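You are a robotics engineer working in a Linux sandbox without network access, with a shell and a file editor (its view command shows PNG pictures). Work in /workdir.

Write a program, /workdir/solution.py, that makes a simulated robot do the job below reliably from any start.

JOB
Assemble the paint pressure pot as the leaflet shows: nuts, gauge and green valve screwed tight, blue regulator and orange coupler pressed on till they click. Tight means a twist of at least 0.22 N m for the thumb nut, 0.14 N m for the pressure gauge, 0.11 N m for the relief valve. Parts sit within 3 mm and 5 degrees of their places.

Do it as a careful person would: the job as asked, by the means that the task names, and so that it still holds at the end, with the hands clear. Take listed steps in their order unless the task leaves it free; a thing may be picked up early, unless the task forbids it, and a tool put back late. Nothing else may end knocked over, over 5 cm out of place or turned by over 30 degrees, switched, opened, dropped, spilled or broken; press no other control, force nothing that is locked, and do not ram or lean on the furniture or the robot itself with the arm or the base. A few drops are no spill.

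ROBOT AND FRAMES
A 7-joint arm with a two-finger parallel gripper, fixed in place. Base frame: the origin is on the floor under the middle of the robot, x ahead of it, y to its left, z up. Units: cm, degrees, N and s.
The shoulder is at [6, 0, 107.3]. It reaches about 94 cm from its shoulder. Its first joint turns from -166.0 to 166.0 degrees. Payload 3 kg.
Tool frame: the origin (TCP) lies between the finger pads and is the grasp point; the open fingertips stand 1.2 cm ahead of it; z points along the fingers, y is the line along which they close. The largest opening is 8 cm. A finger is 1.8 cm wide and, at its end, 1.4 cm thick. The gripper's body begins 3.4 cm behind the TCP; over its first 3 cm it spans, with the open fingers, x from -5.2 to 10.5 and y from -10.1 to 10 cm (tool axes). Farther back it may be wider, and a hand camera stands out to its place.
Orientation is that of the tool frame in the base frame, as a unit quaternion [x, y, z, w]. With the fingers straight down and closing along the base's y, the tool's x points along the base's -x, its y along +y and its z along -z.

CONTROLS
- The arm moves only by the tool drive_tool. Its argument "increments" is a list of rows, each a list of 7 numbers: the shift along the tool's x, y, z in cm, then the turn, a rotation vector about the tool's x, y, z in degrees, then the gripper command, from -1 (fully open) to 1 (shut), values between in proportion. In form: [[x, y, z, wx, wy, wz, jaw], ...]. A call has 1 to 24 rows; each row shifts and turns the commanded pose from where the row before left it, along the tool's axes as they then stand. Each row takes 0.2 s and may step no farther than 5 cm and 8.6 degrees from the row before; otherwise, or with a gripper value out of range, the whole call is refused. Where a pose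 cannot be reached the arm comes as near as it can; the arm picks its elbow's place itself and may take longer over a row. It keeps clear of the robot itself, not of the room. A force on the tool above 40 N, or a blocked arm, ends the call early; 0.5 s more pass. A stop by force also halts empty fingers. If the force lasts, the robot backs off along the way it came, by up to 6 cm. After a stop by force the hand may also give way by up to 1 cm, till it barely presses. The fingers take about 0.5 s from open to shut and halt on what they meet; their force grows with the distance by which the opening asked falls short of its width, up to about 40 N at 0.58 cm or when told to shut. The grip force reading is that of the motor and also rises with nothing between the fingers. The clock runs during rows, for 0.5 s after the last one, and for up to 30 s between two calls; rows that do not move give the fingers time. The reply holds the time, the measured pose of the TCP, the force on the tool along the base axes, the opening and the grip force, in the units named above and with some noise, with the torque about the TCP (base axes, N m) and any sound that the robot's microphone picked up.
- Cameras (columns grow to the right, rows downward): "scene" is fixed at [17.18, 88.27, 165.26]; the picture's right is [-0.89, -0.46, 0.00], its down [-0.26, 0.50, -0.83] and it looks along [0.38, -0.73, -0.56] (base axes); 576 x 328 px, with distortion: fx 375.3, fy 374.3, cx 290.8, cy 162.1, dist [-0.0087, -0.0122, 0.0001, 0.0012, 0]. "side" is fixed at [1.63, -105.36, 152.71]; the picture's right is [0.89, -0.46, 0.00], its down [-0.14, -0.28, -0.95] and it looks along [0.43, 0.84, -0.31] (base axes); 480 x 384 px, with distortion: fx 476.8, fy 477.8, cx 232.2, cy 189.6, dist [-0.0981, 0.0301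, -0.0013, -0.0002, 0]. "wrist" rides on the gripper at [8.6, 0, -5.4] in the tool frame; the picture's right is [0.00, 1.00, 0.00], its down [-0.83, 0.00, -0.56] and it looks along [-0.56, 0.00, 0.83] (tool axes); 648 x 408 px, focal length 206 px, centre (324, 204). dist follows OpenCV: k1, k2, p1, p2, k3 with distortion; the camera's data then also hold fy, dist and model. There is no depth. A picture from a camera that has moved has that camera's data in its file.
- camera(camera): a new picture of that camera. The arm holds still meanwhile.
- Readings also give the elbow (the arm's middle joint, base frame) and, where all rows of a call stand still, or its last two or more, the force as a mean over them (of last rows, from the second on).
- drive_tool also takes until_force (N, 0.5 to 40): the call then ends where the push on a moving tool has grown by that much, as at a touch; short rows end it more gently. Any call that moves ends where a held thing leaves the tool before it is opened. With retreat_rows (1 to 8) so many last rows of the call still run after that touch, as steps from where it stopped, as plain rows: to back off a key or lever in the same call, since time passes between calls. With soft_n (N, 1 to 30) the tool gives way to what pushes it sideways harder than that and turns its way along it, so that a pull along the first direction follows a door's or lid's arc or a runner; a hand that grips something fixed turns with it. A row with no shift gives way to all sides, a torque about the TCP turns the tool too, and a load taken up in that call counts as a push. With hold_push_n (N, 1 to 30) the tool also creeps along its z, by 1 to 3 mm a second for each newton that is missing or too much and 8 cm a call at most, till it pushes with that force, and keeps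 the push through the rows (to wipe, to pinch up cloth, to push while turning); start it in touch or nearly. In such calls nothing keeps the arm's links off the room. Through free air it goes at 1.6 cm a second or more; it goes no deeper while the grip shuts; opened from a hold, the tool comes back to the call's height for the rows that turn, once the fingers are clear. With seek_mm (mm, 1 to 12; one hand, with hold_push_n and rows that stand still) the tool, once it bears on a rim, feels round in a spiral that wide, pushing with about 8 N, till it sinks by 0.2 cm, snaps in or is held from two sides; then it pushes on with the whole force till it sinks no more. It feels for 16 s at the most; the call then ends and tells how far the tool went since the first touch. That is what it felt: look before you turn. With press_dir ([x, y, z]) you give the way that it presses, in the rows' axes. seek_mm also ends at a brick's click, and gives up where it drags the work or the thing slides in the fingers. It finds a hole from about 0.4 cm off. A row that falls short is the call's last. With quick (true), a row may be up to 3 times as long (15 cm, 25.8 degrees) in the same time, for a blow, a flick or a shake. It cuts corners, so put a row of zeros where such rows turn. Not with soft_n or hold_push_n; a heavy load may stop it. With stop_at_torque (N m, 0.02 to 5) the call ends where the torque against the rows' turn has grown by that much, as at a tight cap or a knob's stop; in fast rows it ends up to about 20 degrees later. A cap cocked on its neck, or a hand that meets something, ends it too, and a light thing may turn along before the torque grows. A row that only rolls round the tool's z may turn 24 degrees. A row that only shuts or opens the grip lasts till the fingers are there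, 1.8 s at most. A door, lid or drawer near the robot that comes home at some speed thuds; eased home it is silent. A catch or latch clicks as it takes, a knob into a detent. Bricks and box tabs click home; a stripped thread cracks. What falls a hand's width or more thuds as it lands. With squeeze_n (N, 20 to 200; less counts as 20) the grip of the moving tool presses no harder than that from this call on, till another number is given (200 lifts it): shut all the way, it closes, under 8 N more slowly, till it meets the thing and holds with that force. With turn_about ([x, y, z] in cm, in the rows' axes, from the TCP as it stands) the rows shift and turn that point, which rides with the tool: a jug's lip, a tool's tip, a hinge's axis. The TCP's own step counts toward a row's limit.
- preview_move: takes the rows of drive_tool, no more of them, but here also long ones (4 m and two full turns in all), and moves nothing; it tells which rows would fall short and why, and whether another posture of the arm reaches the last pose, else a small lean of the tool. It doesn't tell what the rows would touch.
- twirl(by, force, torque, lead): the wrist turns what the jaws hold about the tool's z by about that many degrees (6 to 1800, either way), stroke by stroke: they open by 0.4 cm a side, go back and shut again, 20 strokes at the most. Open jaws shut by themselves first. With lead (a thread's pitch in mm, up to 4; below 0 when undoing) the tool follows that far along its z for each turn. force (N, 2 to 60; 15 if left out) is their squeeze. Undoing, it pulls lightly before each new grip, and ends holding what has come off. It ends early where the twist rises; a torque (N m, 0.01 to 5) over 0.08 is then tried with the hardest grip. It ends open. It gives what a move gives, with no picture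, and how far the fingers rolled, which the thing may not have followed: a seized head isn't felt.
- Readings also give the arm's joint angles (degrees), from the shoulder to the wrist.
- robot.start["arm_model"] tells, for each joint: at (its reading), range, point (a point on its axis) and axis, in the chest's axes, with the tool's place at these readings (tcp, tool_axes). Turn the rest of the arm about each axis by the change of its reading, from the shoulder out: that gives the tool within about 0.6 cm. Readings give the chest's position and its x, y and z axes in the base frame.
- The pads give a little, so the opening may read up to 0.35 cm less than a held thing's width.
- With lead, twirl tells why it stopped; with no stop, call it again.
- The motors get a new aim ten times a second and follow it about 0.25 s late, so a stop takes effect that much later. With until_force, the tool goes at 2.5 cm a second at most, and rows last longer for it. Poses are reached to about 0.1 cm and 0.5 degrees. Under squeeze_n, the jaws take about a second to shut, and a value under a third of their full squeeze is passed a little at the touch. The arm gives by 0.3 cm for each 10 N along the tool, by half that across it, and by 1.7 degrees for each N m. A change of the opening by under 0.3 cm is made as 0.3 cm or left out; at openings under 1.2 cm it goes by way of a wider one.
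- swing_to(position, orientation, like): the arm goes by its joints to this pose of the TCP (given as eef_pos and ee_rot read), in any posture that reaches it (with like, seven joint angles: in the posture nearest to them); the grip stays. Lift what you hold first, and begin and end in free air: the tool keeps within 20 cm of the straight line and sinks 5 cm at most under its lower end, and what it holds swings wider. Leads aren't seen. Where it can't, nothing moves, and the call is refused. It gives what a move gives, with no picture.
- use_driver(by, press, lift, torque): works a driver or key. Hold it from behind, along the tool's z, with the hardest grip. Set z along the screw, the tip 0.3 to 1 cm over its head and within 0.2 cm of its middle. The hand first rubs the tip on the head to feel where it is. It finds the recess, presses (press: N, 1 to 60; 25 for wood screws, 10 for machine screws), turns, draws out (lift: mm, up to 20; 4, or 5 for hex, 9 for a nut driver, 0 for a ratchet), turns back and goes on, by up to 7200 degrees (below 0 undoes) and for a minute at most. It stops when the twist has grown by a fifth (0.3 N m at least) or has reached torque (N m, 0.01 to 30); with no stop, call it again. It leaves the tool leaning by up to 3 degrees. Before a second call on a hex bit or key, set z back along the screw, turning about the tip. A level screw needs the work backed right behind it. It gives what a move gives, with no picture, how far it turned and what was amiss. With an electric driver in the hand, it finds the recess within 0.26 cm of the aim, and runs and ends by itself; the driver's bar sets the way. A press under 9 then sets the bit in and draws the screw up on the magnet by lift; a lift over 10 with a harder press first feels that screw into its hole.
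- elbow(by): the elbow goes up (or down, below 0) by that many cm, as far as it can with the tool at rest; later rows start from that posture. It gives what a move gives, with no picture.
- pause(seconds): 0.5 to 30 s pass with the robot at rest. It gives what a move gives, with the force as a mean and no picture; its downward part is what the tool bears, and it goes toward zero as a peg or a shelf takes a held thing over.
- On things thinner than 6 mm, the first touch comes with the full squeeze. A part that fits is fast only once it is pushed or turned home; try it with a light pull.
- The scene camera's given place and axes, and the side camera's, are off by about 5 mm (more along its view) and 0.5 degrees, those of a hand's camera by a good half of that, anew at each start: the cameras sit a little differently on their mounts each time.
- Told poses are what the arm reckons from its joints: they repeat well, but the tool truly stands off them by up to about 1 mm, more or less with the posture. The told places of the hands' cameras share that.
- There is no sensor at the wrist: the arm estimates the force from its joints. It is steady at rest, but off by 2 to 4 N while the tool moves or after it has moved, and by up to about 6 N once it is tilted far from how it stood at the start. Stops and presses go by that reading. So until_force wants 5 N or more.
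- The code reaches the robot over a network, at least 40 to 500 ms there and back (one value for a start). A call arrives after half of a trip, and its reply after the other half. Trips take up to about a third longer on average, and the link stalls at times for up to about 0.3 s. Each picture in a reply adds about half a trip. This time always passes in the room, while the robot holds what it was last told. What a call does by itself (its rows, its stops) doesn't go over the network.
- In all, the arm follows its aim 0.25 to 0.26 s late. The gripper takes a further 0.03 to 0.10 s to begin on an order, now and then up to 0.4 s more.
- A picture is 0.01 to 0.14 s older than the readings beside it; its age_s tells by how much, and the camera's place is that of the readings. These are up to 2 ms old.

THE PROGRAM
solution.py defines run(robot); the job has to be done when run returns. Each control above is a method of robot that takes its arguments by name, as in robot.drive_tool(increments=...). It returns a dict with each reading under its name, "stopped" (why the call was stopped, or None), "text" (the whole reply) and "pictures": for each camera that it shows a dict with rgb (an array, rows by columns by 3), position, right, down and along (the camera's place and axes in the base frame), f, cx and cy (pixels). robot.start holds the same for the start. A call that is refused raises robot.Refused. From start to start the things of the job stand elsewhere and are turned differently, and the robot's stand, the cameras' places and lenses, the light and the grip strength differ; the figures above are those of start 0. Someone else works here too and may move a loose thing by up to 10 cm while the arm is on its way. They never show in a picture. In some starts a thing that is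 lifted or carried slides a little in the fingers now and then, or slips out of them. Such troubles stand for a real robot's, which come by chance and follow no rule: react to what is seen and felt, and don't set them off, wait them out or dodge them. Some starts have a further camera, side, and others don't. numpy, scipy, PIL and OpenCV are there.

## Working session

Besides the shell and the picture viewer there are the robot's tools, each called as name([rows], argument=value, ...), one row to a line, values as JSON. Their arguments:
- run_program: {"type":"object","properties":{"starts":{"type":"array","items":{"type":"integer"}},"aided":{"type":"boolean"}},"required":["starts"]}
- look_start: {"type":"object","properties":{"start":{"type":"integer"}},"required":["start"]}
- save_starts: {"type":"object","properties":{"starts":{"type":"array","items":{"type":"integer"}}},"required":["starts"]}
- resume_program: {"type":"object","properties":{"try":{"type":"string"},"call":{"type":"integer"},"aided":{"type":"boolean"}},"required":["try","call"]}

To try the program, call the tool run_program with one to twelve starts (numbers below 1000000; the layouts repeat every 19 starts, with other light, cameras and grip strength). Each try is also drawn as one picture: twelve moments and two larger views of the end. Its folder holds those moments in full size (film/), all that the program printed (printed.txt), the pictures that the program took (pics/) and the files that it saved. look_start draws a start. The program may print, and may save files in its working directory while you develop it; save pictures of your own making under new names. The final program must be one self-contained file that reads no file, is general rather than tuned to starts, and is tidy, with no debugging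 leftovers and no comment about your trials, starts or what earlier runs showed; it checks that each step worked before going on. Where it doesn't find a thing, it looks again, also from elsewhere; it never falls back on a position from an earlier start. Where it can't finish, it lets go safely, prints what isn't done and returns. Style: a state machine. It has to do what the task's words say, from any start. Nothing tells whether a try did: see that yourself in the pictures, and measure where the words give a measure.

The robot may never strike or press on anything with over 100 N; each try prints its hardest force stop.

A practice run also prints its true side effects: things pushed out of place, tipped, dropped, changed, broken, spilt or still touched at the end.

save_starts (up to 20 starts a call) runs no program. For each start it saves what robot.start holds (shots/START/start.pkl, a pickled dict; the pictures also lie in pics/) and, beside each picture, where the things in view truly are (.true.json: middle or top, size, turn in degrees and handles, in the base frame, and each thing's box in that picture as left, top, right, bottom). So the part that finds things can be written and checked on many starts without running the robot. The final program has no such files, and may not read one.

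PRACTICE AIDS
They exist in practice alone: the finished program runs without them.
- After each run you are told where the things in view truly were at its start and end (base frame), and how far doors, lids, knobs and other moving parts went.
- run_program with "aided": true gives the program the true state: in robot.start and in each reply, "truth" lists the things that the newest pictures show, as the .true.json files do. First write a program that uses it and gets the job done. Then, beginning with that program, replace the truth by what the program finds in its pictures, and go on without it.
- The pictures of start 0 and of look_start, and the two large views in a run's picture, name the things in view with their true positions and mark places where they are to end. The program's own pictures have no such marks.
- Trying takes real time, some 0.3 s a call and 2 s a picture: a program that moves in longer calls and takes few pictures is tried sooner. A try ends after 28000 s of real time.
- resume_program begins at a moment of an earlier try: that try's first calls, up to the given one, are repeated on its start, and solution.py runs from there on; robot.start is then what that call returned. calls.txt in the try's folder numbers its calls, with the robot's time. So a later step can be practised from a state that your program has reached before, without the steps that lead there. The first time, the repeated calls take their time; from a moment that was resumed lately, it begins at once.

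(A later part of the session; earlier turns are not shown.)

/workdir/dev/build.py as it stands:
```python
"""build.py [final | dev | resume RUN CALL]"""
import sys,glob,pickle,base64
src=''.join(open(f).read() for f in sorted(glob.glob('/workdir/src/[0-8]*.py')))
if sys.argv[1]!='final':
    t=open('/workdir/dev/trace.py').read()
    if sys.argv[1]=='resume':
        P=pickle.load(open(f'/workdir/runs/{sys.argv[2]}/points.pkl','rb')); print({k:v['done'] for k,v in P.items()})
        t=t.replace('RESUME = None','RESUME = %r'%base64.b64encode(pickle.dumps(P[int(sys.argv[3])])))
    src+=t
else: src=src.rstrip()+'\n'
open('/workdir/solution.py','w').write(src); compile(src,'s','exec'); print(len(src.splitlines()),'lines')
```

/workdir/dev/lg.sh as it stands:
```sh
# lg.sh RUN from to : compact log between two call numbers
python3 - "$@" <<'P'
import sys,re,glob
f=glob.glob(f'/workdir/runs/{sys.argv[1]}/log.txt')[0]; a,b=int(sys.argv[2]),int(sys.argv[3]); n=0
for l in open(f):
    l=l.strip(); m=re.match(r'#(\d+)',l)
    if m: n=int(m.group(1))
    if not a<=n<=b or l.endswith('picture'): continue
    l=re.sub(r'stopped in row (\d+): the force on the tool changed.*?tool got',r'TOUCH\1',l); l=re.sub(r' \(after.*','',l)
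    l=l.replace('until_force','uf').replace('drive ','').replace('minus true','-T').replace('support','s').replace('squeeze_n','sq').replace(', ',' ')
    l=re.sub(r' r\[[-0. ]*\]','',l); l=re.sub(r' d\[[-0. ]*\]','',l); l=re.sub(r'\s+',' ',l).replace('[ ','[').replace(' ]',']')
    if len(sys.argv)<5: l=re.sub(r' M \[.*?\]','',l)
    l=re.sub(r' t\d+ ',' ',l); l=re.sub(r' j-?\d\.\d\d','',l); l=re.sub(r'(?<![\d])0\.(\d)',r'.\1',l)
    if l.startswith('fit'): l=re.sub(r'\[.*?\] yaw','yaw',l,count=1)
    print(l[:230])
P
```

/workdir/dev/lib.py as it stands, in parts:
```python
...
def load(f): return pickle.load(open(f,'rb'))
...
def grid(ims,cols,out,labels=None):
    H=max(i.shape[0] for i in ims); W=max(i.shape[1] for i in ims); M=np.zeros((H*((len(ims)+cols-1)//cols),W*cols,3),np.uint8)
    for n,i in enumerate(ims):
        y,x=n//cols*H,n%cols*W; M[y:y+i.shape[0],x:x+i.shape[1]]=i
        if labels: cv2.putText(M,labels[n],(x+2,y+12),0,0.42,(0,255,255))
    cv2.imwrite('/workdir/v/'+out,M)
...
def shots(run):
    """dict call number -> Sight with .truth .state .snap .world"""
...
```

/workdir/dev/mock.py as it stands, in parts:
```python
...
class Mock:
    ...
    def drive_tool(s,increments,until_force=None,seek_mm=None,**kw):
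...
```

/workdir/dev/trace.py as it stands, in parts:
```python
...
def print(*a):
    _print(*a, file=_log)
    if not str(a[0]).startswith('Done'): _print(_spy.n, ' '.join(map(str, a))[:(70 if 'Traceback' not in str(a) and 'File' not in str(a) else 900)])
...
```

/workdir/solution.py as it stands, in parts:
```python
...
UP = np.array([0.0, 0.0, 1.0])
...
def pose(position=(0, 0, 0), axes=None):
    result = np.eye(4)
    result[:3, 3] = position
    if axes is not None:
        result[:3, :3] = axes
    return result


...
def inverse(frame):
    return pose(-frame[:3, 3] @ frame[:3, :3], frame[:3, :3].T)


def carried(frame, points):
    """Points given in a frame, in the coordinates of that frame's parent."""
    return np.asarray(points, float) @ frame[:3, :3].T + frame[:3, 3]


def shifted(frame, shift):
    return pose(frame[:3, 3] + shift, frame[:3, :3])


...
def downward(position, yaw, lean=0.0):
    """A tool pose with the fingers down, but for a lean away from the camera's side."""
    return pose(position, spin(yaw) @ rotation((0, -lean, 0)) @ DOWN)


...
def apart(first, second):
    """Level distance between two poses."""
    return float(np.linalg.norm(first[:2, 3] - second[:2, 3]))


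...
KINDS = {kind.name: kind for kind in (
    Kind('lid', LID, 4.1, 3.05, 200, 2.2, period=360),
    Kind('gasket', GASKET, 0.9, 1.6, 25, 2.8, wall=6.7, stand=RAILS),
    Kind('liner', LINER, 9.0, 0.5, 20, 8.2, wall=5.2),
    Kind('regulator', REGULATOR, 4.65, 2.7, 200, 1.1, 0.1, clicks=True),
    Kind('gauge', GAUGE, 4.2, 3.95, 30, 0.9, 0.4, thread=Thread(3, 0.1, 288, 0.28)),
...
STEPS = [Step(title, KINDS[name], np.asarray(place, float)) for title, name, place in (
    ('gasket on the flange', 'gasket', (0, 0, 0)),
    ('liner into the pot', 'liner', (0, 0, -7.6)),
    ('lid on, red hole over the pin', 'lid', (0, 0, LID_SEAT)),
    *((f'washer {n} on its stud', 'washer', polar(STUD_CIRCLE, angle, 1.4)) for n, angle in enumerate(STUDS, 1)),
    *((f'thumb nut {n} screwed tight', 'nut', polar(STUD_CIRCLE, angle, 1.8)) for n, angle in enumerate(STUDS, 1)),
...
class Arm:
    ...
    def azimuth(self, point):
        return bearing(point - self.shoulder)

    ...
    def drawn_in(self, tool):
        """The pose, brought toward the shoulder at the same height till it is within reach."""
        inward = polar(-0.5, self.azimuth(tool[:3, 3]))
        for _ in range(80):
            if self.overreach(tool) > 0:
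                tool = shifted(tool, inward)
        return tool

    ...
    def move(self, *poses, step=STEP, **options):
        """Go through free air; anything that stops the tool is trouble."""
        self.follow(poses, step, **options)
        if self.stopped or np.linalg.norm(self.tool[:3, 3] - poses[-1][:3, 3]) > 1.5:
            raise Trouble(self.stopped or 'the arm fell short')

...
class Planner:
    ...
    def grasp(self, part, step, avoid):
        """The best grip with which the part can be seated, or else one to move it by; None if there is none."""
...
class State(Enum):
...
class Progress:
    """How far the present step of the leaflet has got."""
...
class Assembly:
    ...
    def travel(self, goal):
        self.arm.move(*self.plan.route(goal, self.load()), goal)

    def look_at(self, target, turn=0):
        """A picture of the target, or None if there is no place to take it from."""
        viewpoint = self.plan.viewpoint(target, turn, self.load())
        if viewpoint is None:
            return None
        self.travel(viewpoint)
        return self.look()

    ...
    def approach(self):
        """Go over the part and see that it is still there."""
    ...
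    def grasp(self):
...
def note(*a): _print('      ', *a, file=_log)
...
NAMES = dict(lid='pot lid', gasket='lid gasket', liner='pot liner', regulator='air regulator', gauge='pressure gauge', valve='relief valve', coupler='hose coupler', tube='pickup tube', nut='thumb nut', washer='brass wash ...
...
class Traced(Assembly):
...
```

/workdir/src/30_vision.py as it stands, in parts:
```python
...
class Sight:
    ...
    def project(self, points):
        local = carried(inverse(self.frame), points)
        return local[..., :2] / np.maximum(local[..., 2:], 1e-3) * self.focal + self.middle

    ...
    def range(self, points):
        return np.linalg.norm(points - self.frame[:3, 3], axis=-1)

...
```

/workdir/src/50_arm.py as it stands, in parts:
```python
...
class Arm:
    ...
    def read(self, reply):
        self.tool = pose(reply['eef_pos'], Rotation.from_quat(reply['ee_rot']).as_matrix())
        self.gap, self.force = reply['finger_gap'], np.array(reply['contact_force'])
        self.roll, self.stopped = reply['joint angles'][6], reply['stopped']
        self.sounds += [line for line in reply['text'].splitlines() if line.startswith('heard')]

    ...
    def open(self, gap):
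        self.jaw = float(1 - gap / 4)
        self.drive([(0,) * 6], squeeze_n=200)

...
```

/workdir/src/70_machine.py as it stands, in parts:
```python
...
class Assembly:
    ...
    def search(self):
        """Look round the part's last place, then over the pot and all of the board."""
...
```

```bash
cd /workdir; for r in 39 42 46; do echo == $r; grep -n -B3 -A3 "left the" runs/017_start$r/printed.txt | cut -c1-260; done; bash dev/lg.sh 019_start63 400 415 M; bash dev/lg.sh 019_start62 405 420 M
```

```text
== 39
1:   STOP stopped in row 4: the held thing left the tool; the commanded pose is now the measured one [ 56.05   4.24 118.78] 0.0 284.9 ['heard: thud']
2-coupler LOST in pot height 19.4 away 12.5 1.9 0.0
3-   lies (array([1.9, 5.6, 0. ]), 0)
4-regulator look SLID [0.01 0.04 0.16] tilt 1 yaw 8.0 gap 3.06 2.7 303.3
== 42
1-valve look SLID [ 0.    0.13 -0.08] tilt 3 yaw 0.0 gap 2.54 2.54 188.4
2:   STOP stopped in row 1: the held thing left the tool; the commanded pose is now the measured one [ 54.14  24.29 114.46] 0.0 226.3 []
3-tube LOST in up height 3.8 away 0.0 2.21 0.0
4-   lies (array([-0.1,  0.1,  0. ]), 0)
5-regulator look SLID [-0.08  0.07  0.29] tilt 1 yaw 2.0 gap 3.08 2.73 259.4
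== 46
1-gasket look SLID [-0.17 -0.05 -0.01] tilt 0 yaw 2.0 gap 1.6 1.58 13.0
2-liner MOVED late [-0.2 -0.4  0. ] 0.49
3:   STOP stopped in row 1: the held thing left the tool; the commanded pose is now the measured one [ 58.18  25.05 111.18] 0.0 31.8 []
4-liner LOST in up height 4.0 away 0.1 0.49 0.0
5-   lies (array([-0.8, -5.7,  0. ]), 0)
6-nut MOVED [-5.   3.6 -0. ] 2.0 0 150.1
#400 n1 sq=200 -> [40.71 55.58 114.3] F [-.4 -.5 .7] M [-.05 -.09 .13] gap 5.34 J7 -58.6
#401 n9 d[.03 0. -4.5] uf=13 -> [40.63 55.61 118.86] F [.1 .9 .4] M [-.17 .14 .05] gap 5.34 J7 -58.8
== verify pressure gauge screwed tight
fit CLOSED_LID yaw 43.7 tilt .0 moved [-.04 .02 0.] s .96 count 148
fit GAUGE yaw 43.7 tilt .0 moved [.02 -0. 0.] s .84 count 63
fit GAUGE yaw 43.7 tilt .0 moved [.02 -.01 0.] s .86 count 63
fit GAUGE yaw 43.7 tilt .0 moved [-.03 .12 .09] s .13 count 67
seated True seat | -T [-.1 .04 -0.] yaw .0 true tilt 0
fit CLOSED_LID yaw 43.6 tilt .0 moved [-0. 0. -0.] s .97 count 147
Done: pressure gauge screwed tight.
== choose pickup tube through the lid
== approach pickup tube through the lid
#403 n16 d[33.18 -14.36 -.83] r[-0. -0. 32.] -> [64.7 27.93 119.78] F [-.5 -1.2 .1] M [-.06 -.03 .09] gap 3.54 J7 -62.0
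part True [64.72 27.94 97.57] yaw 45.0 tilt .0 | -T [.02 .04 -.08] yaw .0 true tilt 0
== grasp pickup tube through the lid
#405 n3 d[-.02 -.01 4.96] -> [64.7 28.01 114.87] F [-.8 .4 .3] M [-.06 -.09 .03] gap 3.54 J7 -61.8
part True [64.71 27.95 97.57] yaw 45.0 tilt .0 | -T [.01 .05 -.08] yaw .0 true tilt 0
#407 n8 d[.06 -.06 3.46] uf=7 -> [64.72 27.88 111.37] F [.1 .2 1.9] M [-.17 .06 .18] gap 3.54 J7 -62.1
#408 n4 d[-.07 .01 .56] uf=7 -> [64.73 27.97 110.77] F [-.6 -.1 1.5] M [-.12 -.12 .21] gap 3.54 J7 -62.0
#409 n1 sq=200 -> [64.75 28.01 110.77] F [.0 -.4 2.0] M [-.15 .08 .14] gap 2.12 J7 -62.1
#410 n12 d[.02 -.01 -5.7] uf=13 -> [64.75 28.0 116.45] F [-.7 2.1 -.7] M [-.35 .04 .05] gap 2.12 J7 -62.4
== carry pickup tube through the lid
#411 n17 d[-23.02 23.11 -10.37] r[-0. 0. 1.] -> [53.69 39.16 128.17] F [-1.6 .6 -1.3] M [-.18 -.04 .04] gap .0 J7 -47.2 stopped in row 9: the held thing left the tool; the commanded pose is now the measured one heard: thud
CARRY: stopped in row 9: the held thing left the tool; the commanded pose is now the measured one
== recover pickup tube through the lid
#412 n1 sq=200 -> [53.68 39.14 128.18] F [-1.9 .7 .3] M [-.2 -.18 .15] gap 3.6 J7 -47.4
#413 n8 d[.01 -0. -4.] uf=13 -> [53.69 39.15 132.13] F [-.8 -.2 .2] M [-.16 .0 .14] gap 3.6 J7 -46.9
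== choose pickup tube through the lid
== search pickup tube through the lid
#414 n9 d[-2.93 -1.29 15.15] r[-5. 11. 50.] -> [55.13 40.35 116.73] F [-.6 1.3 .3] M [-.32 -.21 .05] gap 3.6 J7 2.7
#405 n20 d[-8.43 -50.86 -1.61] r[-11. -0. 55.] -> [62.51 25.55 116.63] F [1.0 -1.1 -.7] M [-.19 .08 -.12] gap 5.34 J7 -.7
== choose pickup tube through the lid
== approach pickup tube through the lid
#407 n11 d[12.14 -.96 -1.68] r[4. -11. -35.] -> [53.98 17.44 119.65] F [.9 -.7 -1.0] M [-.06 .14 -.06] gap 3.54 J7 -39.5
part True [53.99 17.33 97.47] yaw 45.0 tilt .0 | -T [-.11 .03 -.18] yaw .0 true tilt 0
== grasp pickup tube through the lid
#409 n3 d[.05 -.06 4.92] -> [54.01 17.31 114.8] F [-.1 -1.0 .1] M [-.03 .01 -.01] gap 3.54 J7 -39.9
part True [54.05 17.4 97.47] yaw 45.0 tilt .0 | -T [-.05 .1 -.18] yaw .0 true tilt 0
#411 n8 d[-.09 .01 3.48] uf=7 -> [54.06 17.37 111.32] F [.2 -.8 .6] M [-.06 -.02 -.02] gap 3.54 J7 -39.9
#412 n4 d[-.02 .03 .6] uf=7 -> [54.05 17.41 110.67] F [1.4 -.5 .1] M [-.09 .07 .01] gap 3.54 J7 -39.9
#413 n1 sq=200 -> [54.05 17.42 110.68] F [1.3 -.3 .3] M [-.09 .08 .01] gap 1.92 J7 -39.9
#414 n12 d[.03 -.03 -5.7] uf=13 -> [54.03 17.46 116.34] F [-.4 -.5 -2.7] M [-.06 -.1 -.2] gap .67 J7 -39.9
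== carry pickup tube through the lid
#415 n17 d[-12.37 29.8 -10.54] r[0. -0. -15.] -> [31.15 40.48 126.78] F [.3 -.2 -1.3] M [-.08 .08 -.03] gap .67 J7 -21.8
held False change [0. 0. 0.] [0. 0. 0.] [31.15 40.44 113.56] yaw 60.6 tilt .4 | -T [-.01 .03 1.81] yaw .0 true tilt 0
CARRY: the tube does not sit in the hand as it should
== recover pickup tube through the lid
#417 n1 sq=200 -> [31.17 40.47 126.77] F [.3 -.2 -.8] M [-.09 .09 -.02] gap 3.58 J7 -21.9
#418 n8 d[.02 -0. -4.] uf=13 -> [31.2 40.49 130.74] F [.1 -.8 -1.8] M [-.11 -.11 -.06] gap 3.58 J7 -21.4
== choose pickup tube through the lid
== search pickup tube through the lid
#419 n16 d[20.63 1.86 11.8] r[6. -36. 18.] -> [25.55 31.27 112.72] F [-2.2 -.8 -1.2] M [.07 -.37 -.01] gap 3.58 J7 -17.7
```

```bash
cd /workdir; for d in runs/019* runs/018*; do echo $d; grep -E "^ +held" $d/log.txt | awk '{print}' | python3 -c "
import sys,re
for l in sys.stdin:
    m=re.search(r'held (\w+) change \[(.*?)\] \[(.*?)\]',l)
    c=[float(x) for x in m.group(2).split()]; r=[float(x) for x in m.group(3).split()]
    if max(map(abs,c))>0.2 or max(map(abs,r))>2.5 or m.group(1)!='True': print('   ',m.group(1),c,r, l[l.find('] [',40):][:0], re.search(r'\] \[[^\]]*\] \[([^\]]*)\]',l).group(1))
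"; done; nproc; free -g
```

```text
runs/019_start57
    True [0.04, -0.22, -0.03] [-0.64, -0.01, -0.03]   60.54  11.22 108.96
    True [-0.02, 0.03, -0.06] [0.1, -2.96, 0.01]   56.61  18.54 111.11
runs/019_start58
    True [0.08, -0.22, -0.09] [-1.06, -0.56, 0.16]   60.51  11.33 108.72
    True [-0.06, -0.02, -0.1] [-0.04, 0.02, -7.59]   60.34  11.55 110.89
    True [0.01, 0.03, -0.09] [1.01, -2.63, 0.0]   68.49  11.71 110.92
runs/019_start59
    True [0.02, -0.28, 0.01] [-0.79, -0.15, 0.28]   60.53   6.17 108.83
    True [0.02, -0.0, -0.03] [-0.06, 0.2, 7.92]   60.54   6.36 111.07
    True [-0.0, 0.02, -0.03] [0.12, -2.67, -0.01]   68.66   6.45 111.23
    True [-0.08, 0.05, -0.01] [0.22, -2.76, -0.01]   56.34  13.55 111.2 
    True [0.06, -0.32, -0.06] [-1.18, -0.11, -0.0]   60.36   5.96 113.32
runs/019_start61
    True [0.32, -0.11, 0.03] [-1.37, -0.87, 0.11]   31.38  47.07 108.9 
    True [-0.06, 0.02, 0.02] [-0.53, -2.82, -0.02]   23.17  49.21 111.18
runs/019_start62
    True [0.27, -0.15, 0.03] [-1.06, -0.6, 0.27]   31.36  40.19 108.74
    True [-0.11, -0.07, -0.02] [0.93, 2.63, 7.0]   31.01  40.16 110.92
    True [-0.06, -0.22, -0.17] [0.69, 0.28, 1.21]   33.26  32.51 110.76
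    False [0.0, 0.0, 0.0] [0.0, 0.0, 0.0]   31.15  40.44 113.56
runs/019_start63
    True [-0.18, -0.24, 0.06] [0.29, 0.71, -0.87]   41.49  50.68 108.88
    True [0.17, -0.2, 0.25] [0.04, 0.15, 2.47]   43.72  42.98 111.18
runs/019_start64
    True [0.12, -0.32, -0.05] [-1.45, -0.69, 0.05]   60.71  11.21 108.79
runs/019_start65
    True [-0.13, -0.27, 0.01] [0.78, -0.3, 1.86]   38.04  40.09 111.17
    True [0.34, -0.16, 0.03] [-1.08, -0.64, 0.12]   38.47  40.19 108.96
    True [0.01, -0.01, 0.04] [-0.07, -0.15, 6.77]   38.26  40.24 111.13
    True [0.06, 0.02, -0.05] [0.07, -2.53, -0.01]   44.09  45.98 111.03
    True [-0.0, 0.21, -0.07] [-0.39, -0.19, -0.14]   40.23  32.78 111.09
runs/018_start0
runs/018_start50
    True [0.17, 0.28, -0.01] [0.3, -0.27, -1.98]   41.87  43.84 111.12
    True [0.35, -0.13, 0.01] [-0.95, -0.38, -0.31]   42.21  43.71 108.97
    True [-0.0, -0.05, -0.06] [0.16, 0.45, 7.51]   41.64  43.6  111.06
runs/018_start53
    True [-0.21, 0.26, -0.13] [0.85, -0.35, -1.11]   45.33  47.58 108.74
runs/018_start60
    True [0.41, -0.06, -0.02] [-0.56, -0.6, -0.59]   31.56  54.09 108.7 
    True [-0.1, 0.23, 0.03] [-0.76, -0.09, -1.92]   37.09  60.23 110.92
    True [-0.1, 0.32, 0.12] [0.18, -1.1, 2.69]   23.53  56.7  111.  
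    True [-0.09, 0.25, -0.06] [0.89, -0.74, 0.0]   35.25  53.32 112.39
2
               total        used        free      shared  buff/cache   available
Mem:               3           0           3           0           0           3
Swap:              0           0           0
```

```bash
cd /workdir; cat dev/data.py | head -30; cat dev/ed.py; python3 - <<'E'
exec(open('/workdir/dev/lib.py').read())
S=shots('019_start63'); N=[n for n in S if n>412]; print(N)
ims=[];lab=[]
for n in N:
    s=S[n]; t=[t for t in s.truth if 'tube' in t['name']]
    if not t: continue
    if not ims: print(t[0])
    c=s.project(np.array(t[0]['centre'])); r=s.range(np.array(t[0]['centre']))
    h=int(9*206/r); l,tp=int(max(c[0]-h,0)),int(max(c[1]-h,0)); im=s.raw[tp:int(c[1]+h),l:int(c[0]+h),::-1]
    if im.size and r<34:
        k=320/(2*h); ims.append(np.ascontiguousarray(cv2.resize(im,None,fx=k,fy=k,interpolation=cv2.INTER_CUBIC)[::-1,::-1])); lab.append(f'{n} {r:.0f}')
grid(ims[:8],4,'a.png',lab)
d=load('/workdir/shots/0/start.pkl'); print(d['arm_model'])
E
```

```text
exec(open('/workdir/dev/lib.py').read())
LAY={'gasket':(GASKET,[(14.5,-33.8,.8)]),'liner':(LINER,[(3.5,-19.5,0)]),'lid':(LID,[(12,31.5,0)]),'washer':(WASHER,[(-9,y,.7) for y in(23,30,37)]),'nut':(NUT,[(-3,y,0) for y in(22.8,29.8,36.8)]),
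 'valve':(VALVE,[(-8.5,-25,0)]),'gauge':(GAUGE,[(-8.5,-31.5,0)]),'tube':(TUBE,[(0,-32.5,0)]),'coupler':(COUPLER,[(-8.5,-19,0)]),'regulator':(REGULATOR,[(-8.5,-38.5,0)])}
def start015(st):
    r=f'/workdir/runs/015_start{st}/'; cam=cam_of(glob.glob(r+'c?.pkl')); P,by=load(r+'board.pkl')
    S=[sight(cam,r+f'c{k}.pkl') for k in range(4)]
    f=fit(S,POT,pose(P+[0,0,9.2],spin(by)),(2,2,2,0,0,10),spans=(8,3,2,2),camera_leeway=(.3,.3,.3,.4,.4,.4))
    return cam,f.frame,S,r
def start0():
    fs=[f'/workdir/runs/006_start0/pot{k}.pkl' for k in range(16)]; cam=cam_of(fs); S=[sight(cam,f) for f in fs]
    f=fit(S,POT,pose((60.5,11.5,106.8)),(2,2,2,0,0,10),spans=(8,3,2,2),camera_leeway=(.3,.3,.3,.4,.4,.4)); return cam,f.frame,S
ST=(20,22,25,27,29,30,34,36)
class Edit:
    def __init__(s,n):
        import glob; s.p=glob.glob(f'/workdir/src/{n}*.py')[0] if not n.startswith('/') else n; s.s=open(s.p).read()
    def r(s,a,b):
        assert s.s.count(a)==1,(s.s.count(a),a); s.s=s.s.replace(a,b); s.w(); return s
    def between(s,a,b,new):
        assert s.s.count(a)==1,(s.s.count(a),a); i=s.s.index(a); j=s.s.index(b,i+1) if b else len(s.s); s.s=s.s[:i]+new+s.s[j:]; s.w(); return s
    def w(s): open(s.p,'w').write(s.s)
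[415, 417, 419, 421, 423, 425, 427, 429, 431, 433, 435, 437, 439, 441, 443, 445, 447, 449, 451]
{'name': 'pickup tube', 'centre': [50.7, 36.1, 98.4], 'size': [2.3, 2.0, 14.4], 'yaw': 78.0, 'tilt': 88, 'foot_top_z': [96.7, 100.2]}
{'at': [-9.94, -32.95, -6.64, 107.69, -3.74, 105.09, -16.51], 'range': [[-164.0, 164.0], [-99.0, 99.0], [-164.0, 164.0], [6.0, 174.0], [-164.0, 164.0], [-33.0, 179.0], [-209.0, 119.0]], 'point': [[6.0, 0.0, 0.0], [6.0, 0.0, 0.0], [-10.93, 2.97, 26.52], [-4.32, 0.84, 30.97], [29.04, -9.59, 48.9], [29.04, -9.59, 48.9], [37.47, -12.09, 38.19]], 'axis': [[0.0, 0.0, 1.0], [0.1727, 0.985, 0.0], [-0.5357, 0.0939, 0.8392], [0.2671, 0.9616, 0.0629], [0.926, -0.2741, 0.2597], [0.2839, 0.9589, -0.0001], [-0.0007, 0.0001, -1.0]], 'slides': [False, False, False, False, False, False, False], 'tcp': [37.46, -12.09, 28.19], 'tool_axes': [[-1.0, -0.0002, 0.0007], [-0.0002, 1.0, 0.0001], [-0.0007, 0.0001, -1.0]]}
```

View /workdir/v/a.png

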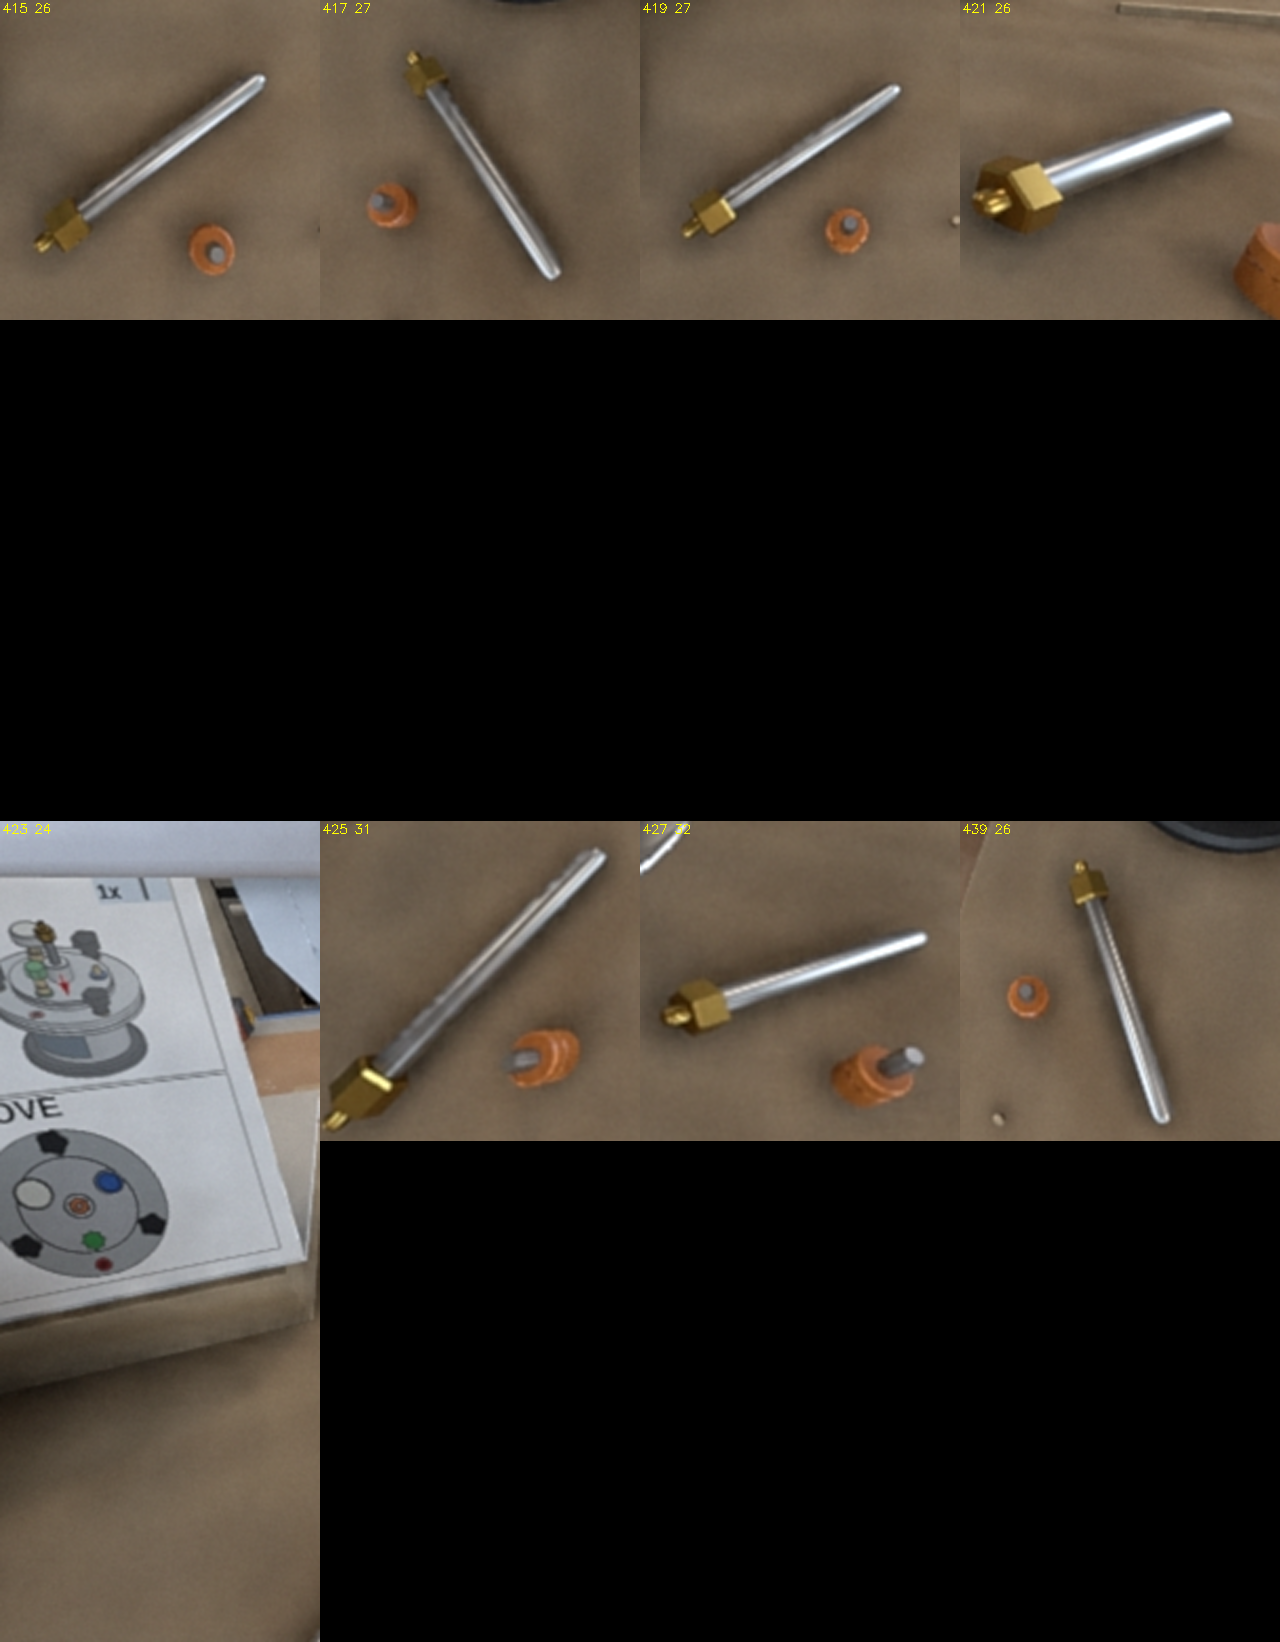

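```bash
cd /workdir; cat > dev/topple.py <<'E'

# practice only: drop parts and photograph them
def _choose(s):
    arm, world = s.arm, s.world
    mode = int(round(s.home[1, 3] * 100)) % 2
    jobs = [('nut', (-9, 15), 60), ('nut', (5, 15), 0), ('valve', (-9, -13), 45), ('gauge', (-2, 16), 45), ('coupler', (-8, -20), 60), ('regulator', (-8, -28), 50), ('nut', (-3, 27), 0), ('liner', (0, -22), 62), ('tube', (-6, -36), 0)]
    for name, at, lean in jobs:
        kind = KINDS[name]
        s.now = Progress(); done = world.done
        step = next(st for st in STEPS if st.kind is kind)
        Traced.step = property(lambda s, step=step: step)
        try:
            for _ in range(3):
                parts = [p for p in world.loose if p.kind is kind]
                if not parts: break
                s.now.part = min(parts, key=lambda part: apart(part.frame, world.pot))
                if s.approach() is State.GRASP and s.grasp() is State.CARRY: break
            if s.now.held is None: print('no', name); continue
            spot = carried(world.board, (*at, 0))
            if lean:
                s.travel(arm.drawn_in(downward(spot + (kind.grip * 0.6 + 6.5 + 4 * kind.large) * UP, arm.azimuth(spot) + 170 * 0, -lean)))
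                arm.open(8)
            else:
                goal = pose(spot + (15 + kind.grip) * UP, arm.tool[:3, :3]); way = world.board[:3, 1] * np.sign(at[1])
                s.travel(arm.drawn_in(shifted(goal, 10 * way)))
                local = -way @ arm.tool[:3, :3] * 3.6
                arm.jaw = -1.0
                arm.read(s.robot.drive_tool(increments=[[*map(float, local), 0, 0, 0, j] for j in (1, 1, -1, -1)]))
            s.now.held = None
            arm.move(arm.drawn_in(shifted(arm.tool, 5 * UP)))
            note('DROPPED', name, lean)
            s.at = 'fallen ' + name
            s.look_at(spot + 3 * UP, 0)
            T = [t for t in _spy.truth if NAMES[name] in t['name']]
            if T:
                t = min(T, key=lambda t: np.linalg.norm(np.subtract(t['centre'], spot))); spot = np.array(t['centre'])
                print(name, lean, carried(inverse(world.board), spot).round(1), t['tilt'])
            for turn in (0, 70, -70): s.look_at(spot, turn)
        except (Trouble, s.robot.Refused) as trouble:
            print(name, trouble); s.now.held = None; arm.open(8); arm.move(arm.drawn_in(shifted(arm.tool, 6 * UP)))
    return None
Traced.choose = _choose
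E
python3 dev/build.py dev; cat dev/topple.py >> solution.py; python3 -c "compile(open('/workdir/solution.py').read(),'s','exec')"
```

```text
1651 lines
```

run_program(starts=[57,62,64], aided=true)

```text
start 57: the program ran to its end; ended at 318 s after 168 calls; force stops 1, the hardest at 52 N; side effects: none; picture: runs/020_start57/film.png
truly, at the start (base frame, cm): lid gasket middle [75.0, -22.3, 98.7], turned -90.0 degrees; pot liner middle [64.0, -8.0, 102.3], turned -90.0 degrees; pot lid middle [72.5, 43.0, 99.9], turned -90.0 degrees; brass washer middle [51.5, 48.5, 98.5], turned -90.0 degrees; brass washer middle [51.5, 41.5, 98.5], turned -90.0 degrees; brass washer middle [51.5, 34.5, 98.5], turned -90.0 degrees; pickup tube middle [60.5, -21.0, 104.8], turned -90.0 degrees; thumb nut middle [57.5, 48.3, 98.9], turned -90.0 degrees; thumb nut middle [57.5, 41.3, 98.9], turned -90.0 degrees; thumb nut middle [57.5, 34.3, 98.9], turned -90.0 degrees; pressure gauge middle [52.0, -20.0, 99.8], turned -90.0 degrees; relief valve middle [52.0, -13.5, 99.6], turned -90.0 degrees; air regulator middle [52.0, -27.0, 100.2], turned -90.0 degrees; hose coupler middle [52.0, -7.5, 99.4], turned -90.0 degrees; pressure pot body middle [60.5, 11.5, 103.6], turned -90.0 degrees
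truly, at the end (base frame, cm): lid gasket middle [75.0, -22.3, 98.7], turned -90.0 degrees; pot liner middle [51.6, -6.4, 103.3], turned -114.0 degrees; pot lid middle [72.5, 43.0, 99.9], turned -90.0 degrees; brass washer middle [51.5, 48.5, 98.5], turned -90.0 degrees; brass washer middle [51.5, 41.5, 98.5], turned -90.0 degrees; brass washer middle [51.5, 34.5, 98.5], turned -90.0 degrees; pickup tube middle [60.5, -21.0, 104.8], turned -95.0 degrees; thumb nut middle [57.7, 39.1, 98.9], turned -90.0 degrees; thumb nut middle [65.6, 22.2, 98.9], turned -90.0 degrees; thumb nut middle [52.7, 26.6, 98.8], turned -64.0 degrees; pressure gauge middle [62.4, 28.5, 99.8], turned -47.0 degrees; relief valve middle [51.6, -1.7, 98.7], turned -91.0 degrees; air regulator middle [52.0, -18.3, 99.2], turned 71.0 degrees; hose coupler middle [59.2, -17.9, 98.6], turned 133.0 degrees; pressure pot body middle [60.5, 11.5, 103.6], turned -90.0 degrees; pressure pot work board middle [70.0, 11.5, 97.0], turned -90.0 degrees
truly, parts that move: palm sander switch turns from 0 (shut) to 50 (open) degrees: -0 at the start, -0 to -0 on the way, -0 at the end
28 nut 60 [-7.9 15.1  1.1] 90
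48 nut 0 [ 5.  10.7  1.2] 0
68 valve 45 [ -8.9 -13.2   1. ] 80
88 gauge 45 [ 1.8 17.   2.1] 180
108 coupler 60 [ -1.8 -29.2   0.9] 90
123 regulator stopped in row 20: the force on the tool passed its limit at
139 nut 0 [-2.9 27.6  1.2] 0
161 liner 62 [ -8.9 -17.9   5.6] 82
168 no tube
calls 168 t 317 cpu 14

start 62: the program ran to its end; ended at 297 s after 178 calls; force stops 2, the hardest at 40 N; side effects: none; picture: runs/020_start62/film.png
truly, at the start (base frame, cm): lid gasket middle [65.3, 26.7, 98.7], turned -45.0 degrees; pot liner middle [47.4, 29.0, 102.3], turned -45.0 degrees; pot lid middle [17.3, 71.1, 99.9], turned -45.0 degrees; brass washer middle [-1.4, 60.1, 98.5], turned -45.0 degrees; brass washer middle [3.5, 55.2, 98.5], turned -45.0 degrees; brass washer middle [8.5, 50.2, 98.5], turned -45.0 degrees; pickup tube middle [54.1, 17.3, 104.8], turned -45.0 degrees; thumb nut middle [2.9, 64.2, 98.9], turned -45.0 degrees; thumb nut middle [7.9, 59.3, 98.9], turned -45.0 degrees; thumb nut middle [12.8, 54.3, 98.9], turned -45.0 degrees; pressure gauge middle [47.4, 12.0, 99.8], turned -45.0 degrees; relief valve middle [42.8, 16.6, 99.6], turned -45.0 degrees; air regulator middle [52.3, 7.1, 100.2], turned -45.0 degrees; hose coupler middle [38.5, 20.9, 99.4], turned -45.0 degrees; pressure pot body middle [31.1, 40.3, 103.6], turned -45.0 degrees
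truly, at the end (base frame, cm): lid gasket middle [65.3, 26.7, 98.7], turned -45.0 degrees; pot liner middle [41.8, 30.3, 102.9], turned 130.0 degrees; pot lid middle [17.3, 71.1, 99.9], turned -45.0 degrees; brass washer middle [-1.4, 60.1, 98.5], turned -45.0 degrees; brass washer middle [3.5, 55.2, 98.5], turned -45.0 degrees; brass washer middle [8.5, 50.2, 98.5], turned -45.0 degrees; pickup tube middle [46.1, 13.7, 98.4], turned 75.0 degrees; thumb nut middle [8.7, 58.5, 98.9], turned -46.0 degrees; thumb nut middle [23.9, 54.8, 98.9], turned -45.0 degrees; thumb nut middle [15.2, 47.8, 98.9], turned -64.0 degrees; pressure gauge middle [19.3, 54.5, 99.8], turned 22.0 degrees; relief valve middle [33.8, 24.7, 98.7], turned -44.0 degrees; air regulator middle [52.4, 7.1, 100.2], turned -44.0 degrees; hose coupler middle [44.4, 18.3, 98.6], turned 153.0 degrees; brass knob middle [75.1, 16.0, 93.4], turned -45.0 degrees; pressure pot body middle [31.1, 40.3, 103.6], turned -45.0 degrees
truly, parts that move: palm sander switch turns from 0 (shut) to 50 (open) degrees: -0 at the start, -0 to -0 on the way, -0 at the end; cordless driver battery catch turns from 0 (shut) to 20 (open) degrees: -0 at the start, -0 to -0 on the way, -0 at the end
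32 nut stopped in row 24: the force on the tool passed its limit at 40 N 
47 nut 0 [ 5.2 15.3  1.4] 0
63 valve stopped in row 14: the force on the tool passed its limit at 40 
78 gauge 45 [ 1.7 18.3  2.3] 180
98 coupler 60 [ -6.1 -25.9   1.1] 90
113 regulator no clear way
129 nut 0 [-2.9 28.7  1.4] 0
151 liner 62 [  0.5 -14.7   5.4] 87
171 tube 0 [ -8.2 -29.5   0.9] 88
calls 178 t 297 cpu 19

start 64: the program ran to its end; ended at 267 s after 160 calls; force stops 2, the hardest at 70 N; side effects: pp liner on the floor; picture: runs/020_start64/film.png
truly, at the start (base frame, cm): lid gasket middle [75.0, -22.3, 98.7], turned -90.0 degrees; pot liner middle [64.0, -8.0, 102.3], turned -90.0 degrees; pot lid middle [72.5, 43.0, 99.9], turned -90.0 degrees; brass washer middle [51.5, 48.5, 98.5], turned -90.0 degrees; brass washer middle [51.5, 41.5, 98.5], turned -90.0 degrees; brass washer middle [51.5, 34.5, 98.5], turned -90.0 degrees; pickup tube middle [60.5, -21.0, 104.8], turned -90.0 degrees; thumb nut middle [57.5, 48.3, 98.9], turned -90.0 degrees; thumb nut middle [57.5, 41.3, 98.9], turned -90.0 degrees; thumb nut middle [57.5, 34.3, 98.9], turned -90.0 degrees; pressure gauge middle [52.0, -20.0, 99.8], turned -90.0 degrees; relief valve middle [52.0, -13.5, 99.6], turned -90.0 degrees; air regulator middle [52.0, -27.0, 100.2], turned -90.0 degrees; hose coupler middle [52.0, -7.5, 99.4], turned -90.0 degrees; pressure pot body middle [60.5, 11.5, 103.6], turned -90.0 degrees
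truly, at the end (base frame, cm): 
truly, parts that move: palm sander switch turns from 0 (shut) to 50 (open) degrees: -0 at the start, -0 to -0 on the way, -0 at the end
24 nut stopped in row 22: the force on the tool passed its limit at 40 N 
39 nut 0 [ 5.2 14.6  1.3] 0
59 valve 45 [ -9.  -13.1   1.1] 80
79 gauge 45 [-2.9 14.5  2. ] 90
99 coupler 60 [ -7.4 -22.9   1. ] 90
115 regulator stopped in row 22: the force on the tool passed its limit at
131 nut 0 [-3.2 28.   1.3] 0
160 no tube
calls 160 t 267 cpu 14
```

```bash
cd /workdir; bash dev/lg.sh 020_start64 22 25 M; bash dev/lg.sh 020_start64 113 116 M; bash dev/lg.sh 020_start62 30 33 M;  bash dev/lg.sh 020_start62 61 64 M; bash dev/lg.sh 020_start57 121 124 M; sed -n 22,26p runs/020_start64/calls.txt | cut -c1-400; ls runs/020_start64 runs/020_start64/film
```

```text
#22 n1 sq=30 -> [57.51 34.49 100.26] F [-.3 .9 1.0] M [.04 -.06 .18] gap 3.01 J7 64.5
#23 n8 d[.01 -0. -4.] uf=13 -> [57.58 34.52 104.3] F [-1.1 1.2 -1.4] M [-.13 -.09 -.11] gap 3.01 J7 65.5
#24 n22 d[.17 -7.59 .74] r[31. 47. -66.] -> [51.45 26.54 106.4] F [2.2 4.1 -.1] M [-.17 .18 .09] gap 3.01 J7 -4.4 stopped in row 22: the force on the tool passed its limit at 40 N (the readings are from after the stop); the comman
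nut stopped in row 22: the force on the tool passed its limit at 40 N (the readings are from after the stop); the commanded pose is now the measured one
#25 n1 sq=200 -> [51.45 26.53 106.38] F [1.8 4.1 .1] M [-.19 .16 .09] gap 8.0 J7 -4.5
#113 n1 sq=200 -> [51.96 -27.08 102.26] F [-1.3 1.9 .6] M [-.07 -.02 -.1] gap 2.74 J7 58.6
#114 n8 d[-.01 0. -4.] uf=13 -> [52.04 -27.03 106.19] F [-.1 1.0 -2.1] M [-.06 .15 -.31] gap 2.74 J7 62.7
#115 n22 d[2.89 5.82 -1.78] r[27. 38. -71.] -> [53.0 -16.19 108.81] F [1.8 3.8 -2.7] M [-.21 .21 .02] gap 2.74 J7 -13.6 stopped in row 22: the force on the tool passed its limit at 70 N (the readings are from after the stop); the 
regulator stopped in row 22: the force on the tool passed its limit at 70 N (the readings are from after the stop); the commanded pose is now the measured one
#116 n1 sq=200 -> [53.07 -16.3 109.6] F [-1.7 3.4 -1.3] M [-.24 -.02 .1] gap 7.95 J7 -13.4
#30 n1 sq=30 -> [14.71 45.29 100.17] F [.4 .3 2.2] M [-.06 .14 .02] gap 3.0 J7 72.7
#31 n8 d[.02 -.02 -4.] uf=13 -> [14.71 45.26 104.17] F [.4 -.1 -1.8] M [-.05 .0 -.11] gap 3.0 J7 72.4
#32 n24 d[-2.7 -.1 -3.07] r[34. 44. -74.] -> [14.03 44.67 106.01] F [3.1 1.3 -1.0] M [-.4 .23 -.5] gap 3.0 J7 1.9 stopped in row 24: the force on the tool passed its limit at 40 N (the readings are from after the stop); the comman
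nut stopped in row 24: the force on the tool passed its limit at 40 N (the readings are from after the stop); the commanded pose is now the measured one
#33 n1 sq=200 -> [14.05 44.67 106.01] F [2.2 1.0 -.5] M [-.42 .26 -.38] gap 8.0 J7 2.3
#61 n1 sq=30 -> [42.8 16.73 101.31] F [.4 -1.1 -.9] M [.0 .14 .0] gap 2.36 J7 4.4
#62 n8 d[0. 0. -4.] uf=13 -> [42.77 16.71 105.32] F [.0 -.2 -2.3] M [-.03 -.02 -.11] gap 2.35 J7 4.6
#63 n14 d[-.68 11.67 -1.86] r[5. 45. -12.] -> [33.86 24.77 107.81] F [.9 .7 1.1] M [-.24 .27 -.23] gap 2.35 J7 .1 stopped in row 14: the force on the tool passed its limit at 40 N (the readings are from after the stop); the comman
valve stopped in row 14: the force on the tool passed its limit at 40 N (the readings are from after the stop); the commanded pose is now the measured one
#64 n1 sq=200 -> [33.91 24.72 107.79] F [2.1 1.4 .5] M [-.41 .24 -.22] gap 8.0 J7 -.1
#121 n1 sq=200 -> [51.96 -27.06 102.36] F [.0 .4 -.9] M [-.11 -.1 .14] gap 2.74 J7 59.3
#122 n8 d[-.03 -.01 -4.] uf=13 -> [51.98 -27.0 106.29] F [-.7 -.2 -1.3] M [.08 -.25 -.04] gap 2.74 J7 61.6
#123 n21 d[5.12 5.83 -.71] r[27. 38. -71.] -> [52.37 -16.65 110.81] F [.4 2.4 -1.8] M [-.02 .01 .25] gap 2.74 J7 -9.1 stopped in row 20: the force on the tool passed its limit at 52 N (the readings are from after the stop); the co
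regulator stopped in row 20: the force on the tool passed its limit at 52 N (the readings are from after the stop); the commanded pose is now the measured one
#124 n1 sq=200 -> [52.29 -16.72 110.75] F [1.8 .0 -.8] M [-.04 .03 .03] gap 7.97 J7 -9.3 heard: thud
22 38.4 s drive_tool
23 40.6 s drive_tool
24 45.8 s drive_tool
25 47.0 s drive_tool
26 48.0 s drive_tool
runs/020_start64:
calls.txt
film
film.png
log.txt
pics
printed.txt
shots.pkl
solution.py

runs/020_start64/film:
00_0s.png
01_25s.png
02_46s.png
03_57s.png
04_78s.png
05_98s.png
06_119s.png
07_140s.png
08_170s.png
09_190s.png
10_231s.png
11_267s.png
```

View /workdir/runs/020_start64/film.png

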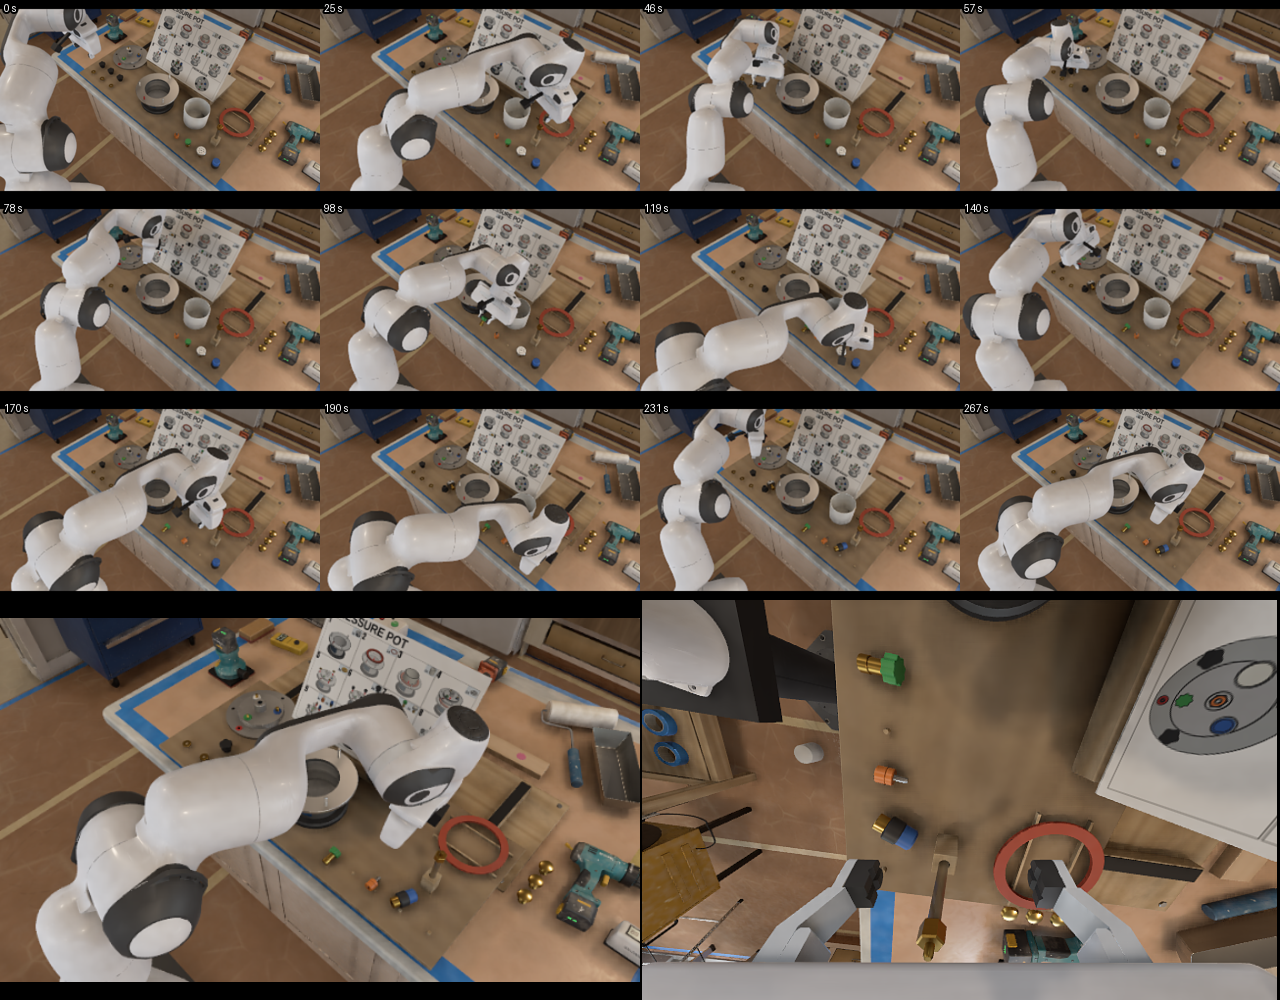

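```bash
cd /workdir; python3 - <<'E'
import cv2,glob,numpy as np
a=cv2.imread('runs/020_start64/film/02_46s.png'); print(a.shape); print(sorted(glob.glob('runs/020_start57/film/*')), sorted(glob.glob('runs/020_start62/film/*')))
cv2.imwrite('v/a.png',a)
E
sed -n 121,125p runs/020_start57/calls.txt;  sed -n 31,33p runs/020_start62/calls.txt; sed -n 62,64p runs/020_start62/calls.txt; sed -n 114,116p runs/020_start64/calls.txt; grep "#115 " runs/020_start64/log.txt
```

```text
(400, 640, 3)
['runs/020_start57/film/00_0s.png', 'runs/020_start57/film/01_19s.png', 'runs/020_start57/film/02_42s.png', 'runs/020_start57/film/03_68s.png', 'runs/020_start57/film/04_86s.png', 'runs/020_start57/film/05_105s.png', 'runs/020_start57/film/06_126s.png', 'runs/020_start57/film/07_150s.png', 'runs/020_start57/film/08_181s.png', 'runs/020_start57/film/09_230s.png', 'runs/020_start57/film/10_275s.png', 'runs/020_start57/film/11_318s.png'] ['runs/020_start62/film/00_0s.png', 'runs/020_start62/film/01_21s.png', 'runs/020_start62/film/02_40s.png', 'runs/020_start62/film/03_65s.png', 'runs/020_start62/film/04_82s.png', 'runs/020_start62/film/05_104s.png', 'runs/020_start62/film/06_123s.png', 'runs/020_start62/film/07_151s.png', 'runs/020_start62/film/08_178s.png', 'runs/020_start62/film/09_226s.png', 'runs/020_start62/film/10_267s.png', 'runs/020_start62/film/11_297s.png']
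121 228.1 s drive_tool
122 230.5 s drive_tool
123 235.3 s drive_tool
124 236.6 s drive_tool
125 237.8 s drive_tool
31 53.4 s drive_tool
32 59.1 s drive_tool
33 60.2 s drive_tool
62 106.4 s drive_tool
63 109.8 s drive_tool
64 110.9 s drive_tool
114 190.3 s drive_tool
115 195.5 s drive_tool
116 197.1 s drive_tool
       #115 t196 drive n22 d[ 2.89  5.82 -1.78] r[ 27.  38. -71.] j1.00 -> [53.0, -16.19, 108.81] F [1.8, 3.8, -2.7] M [-0.21, 0.21, 0.02] gap 2.74 J7 -13.6 stopped in row 22: the force on the tool passed its limit at 70 N (the readings are from after the stop); the commanded pose is now the measured one
```

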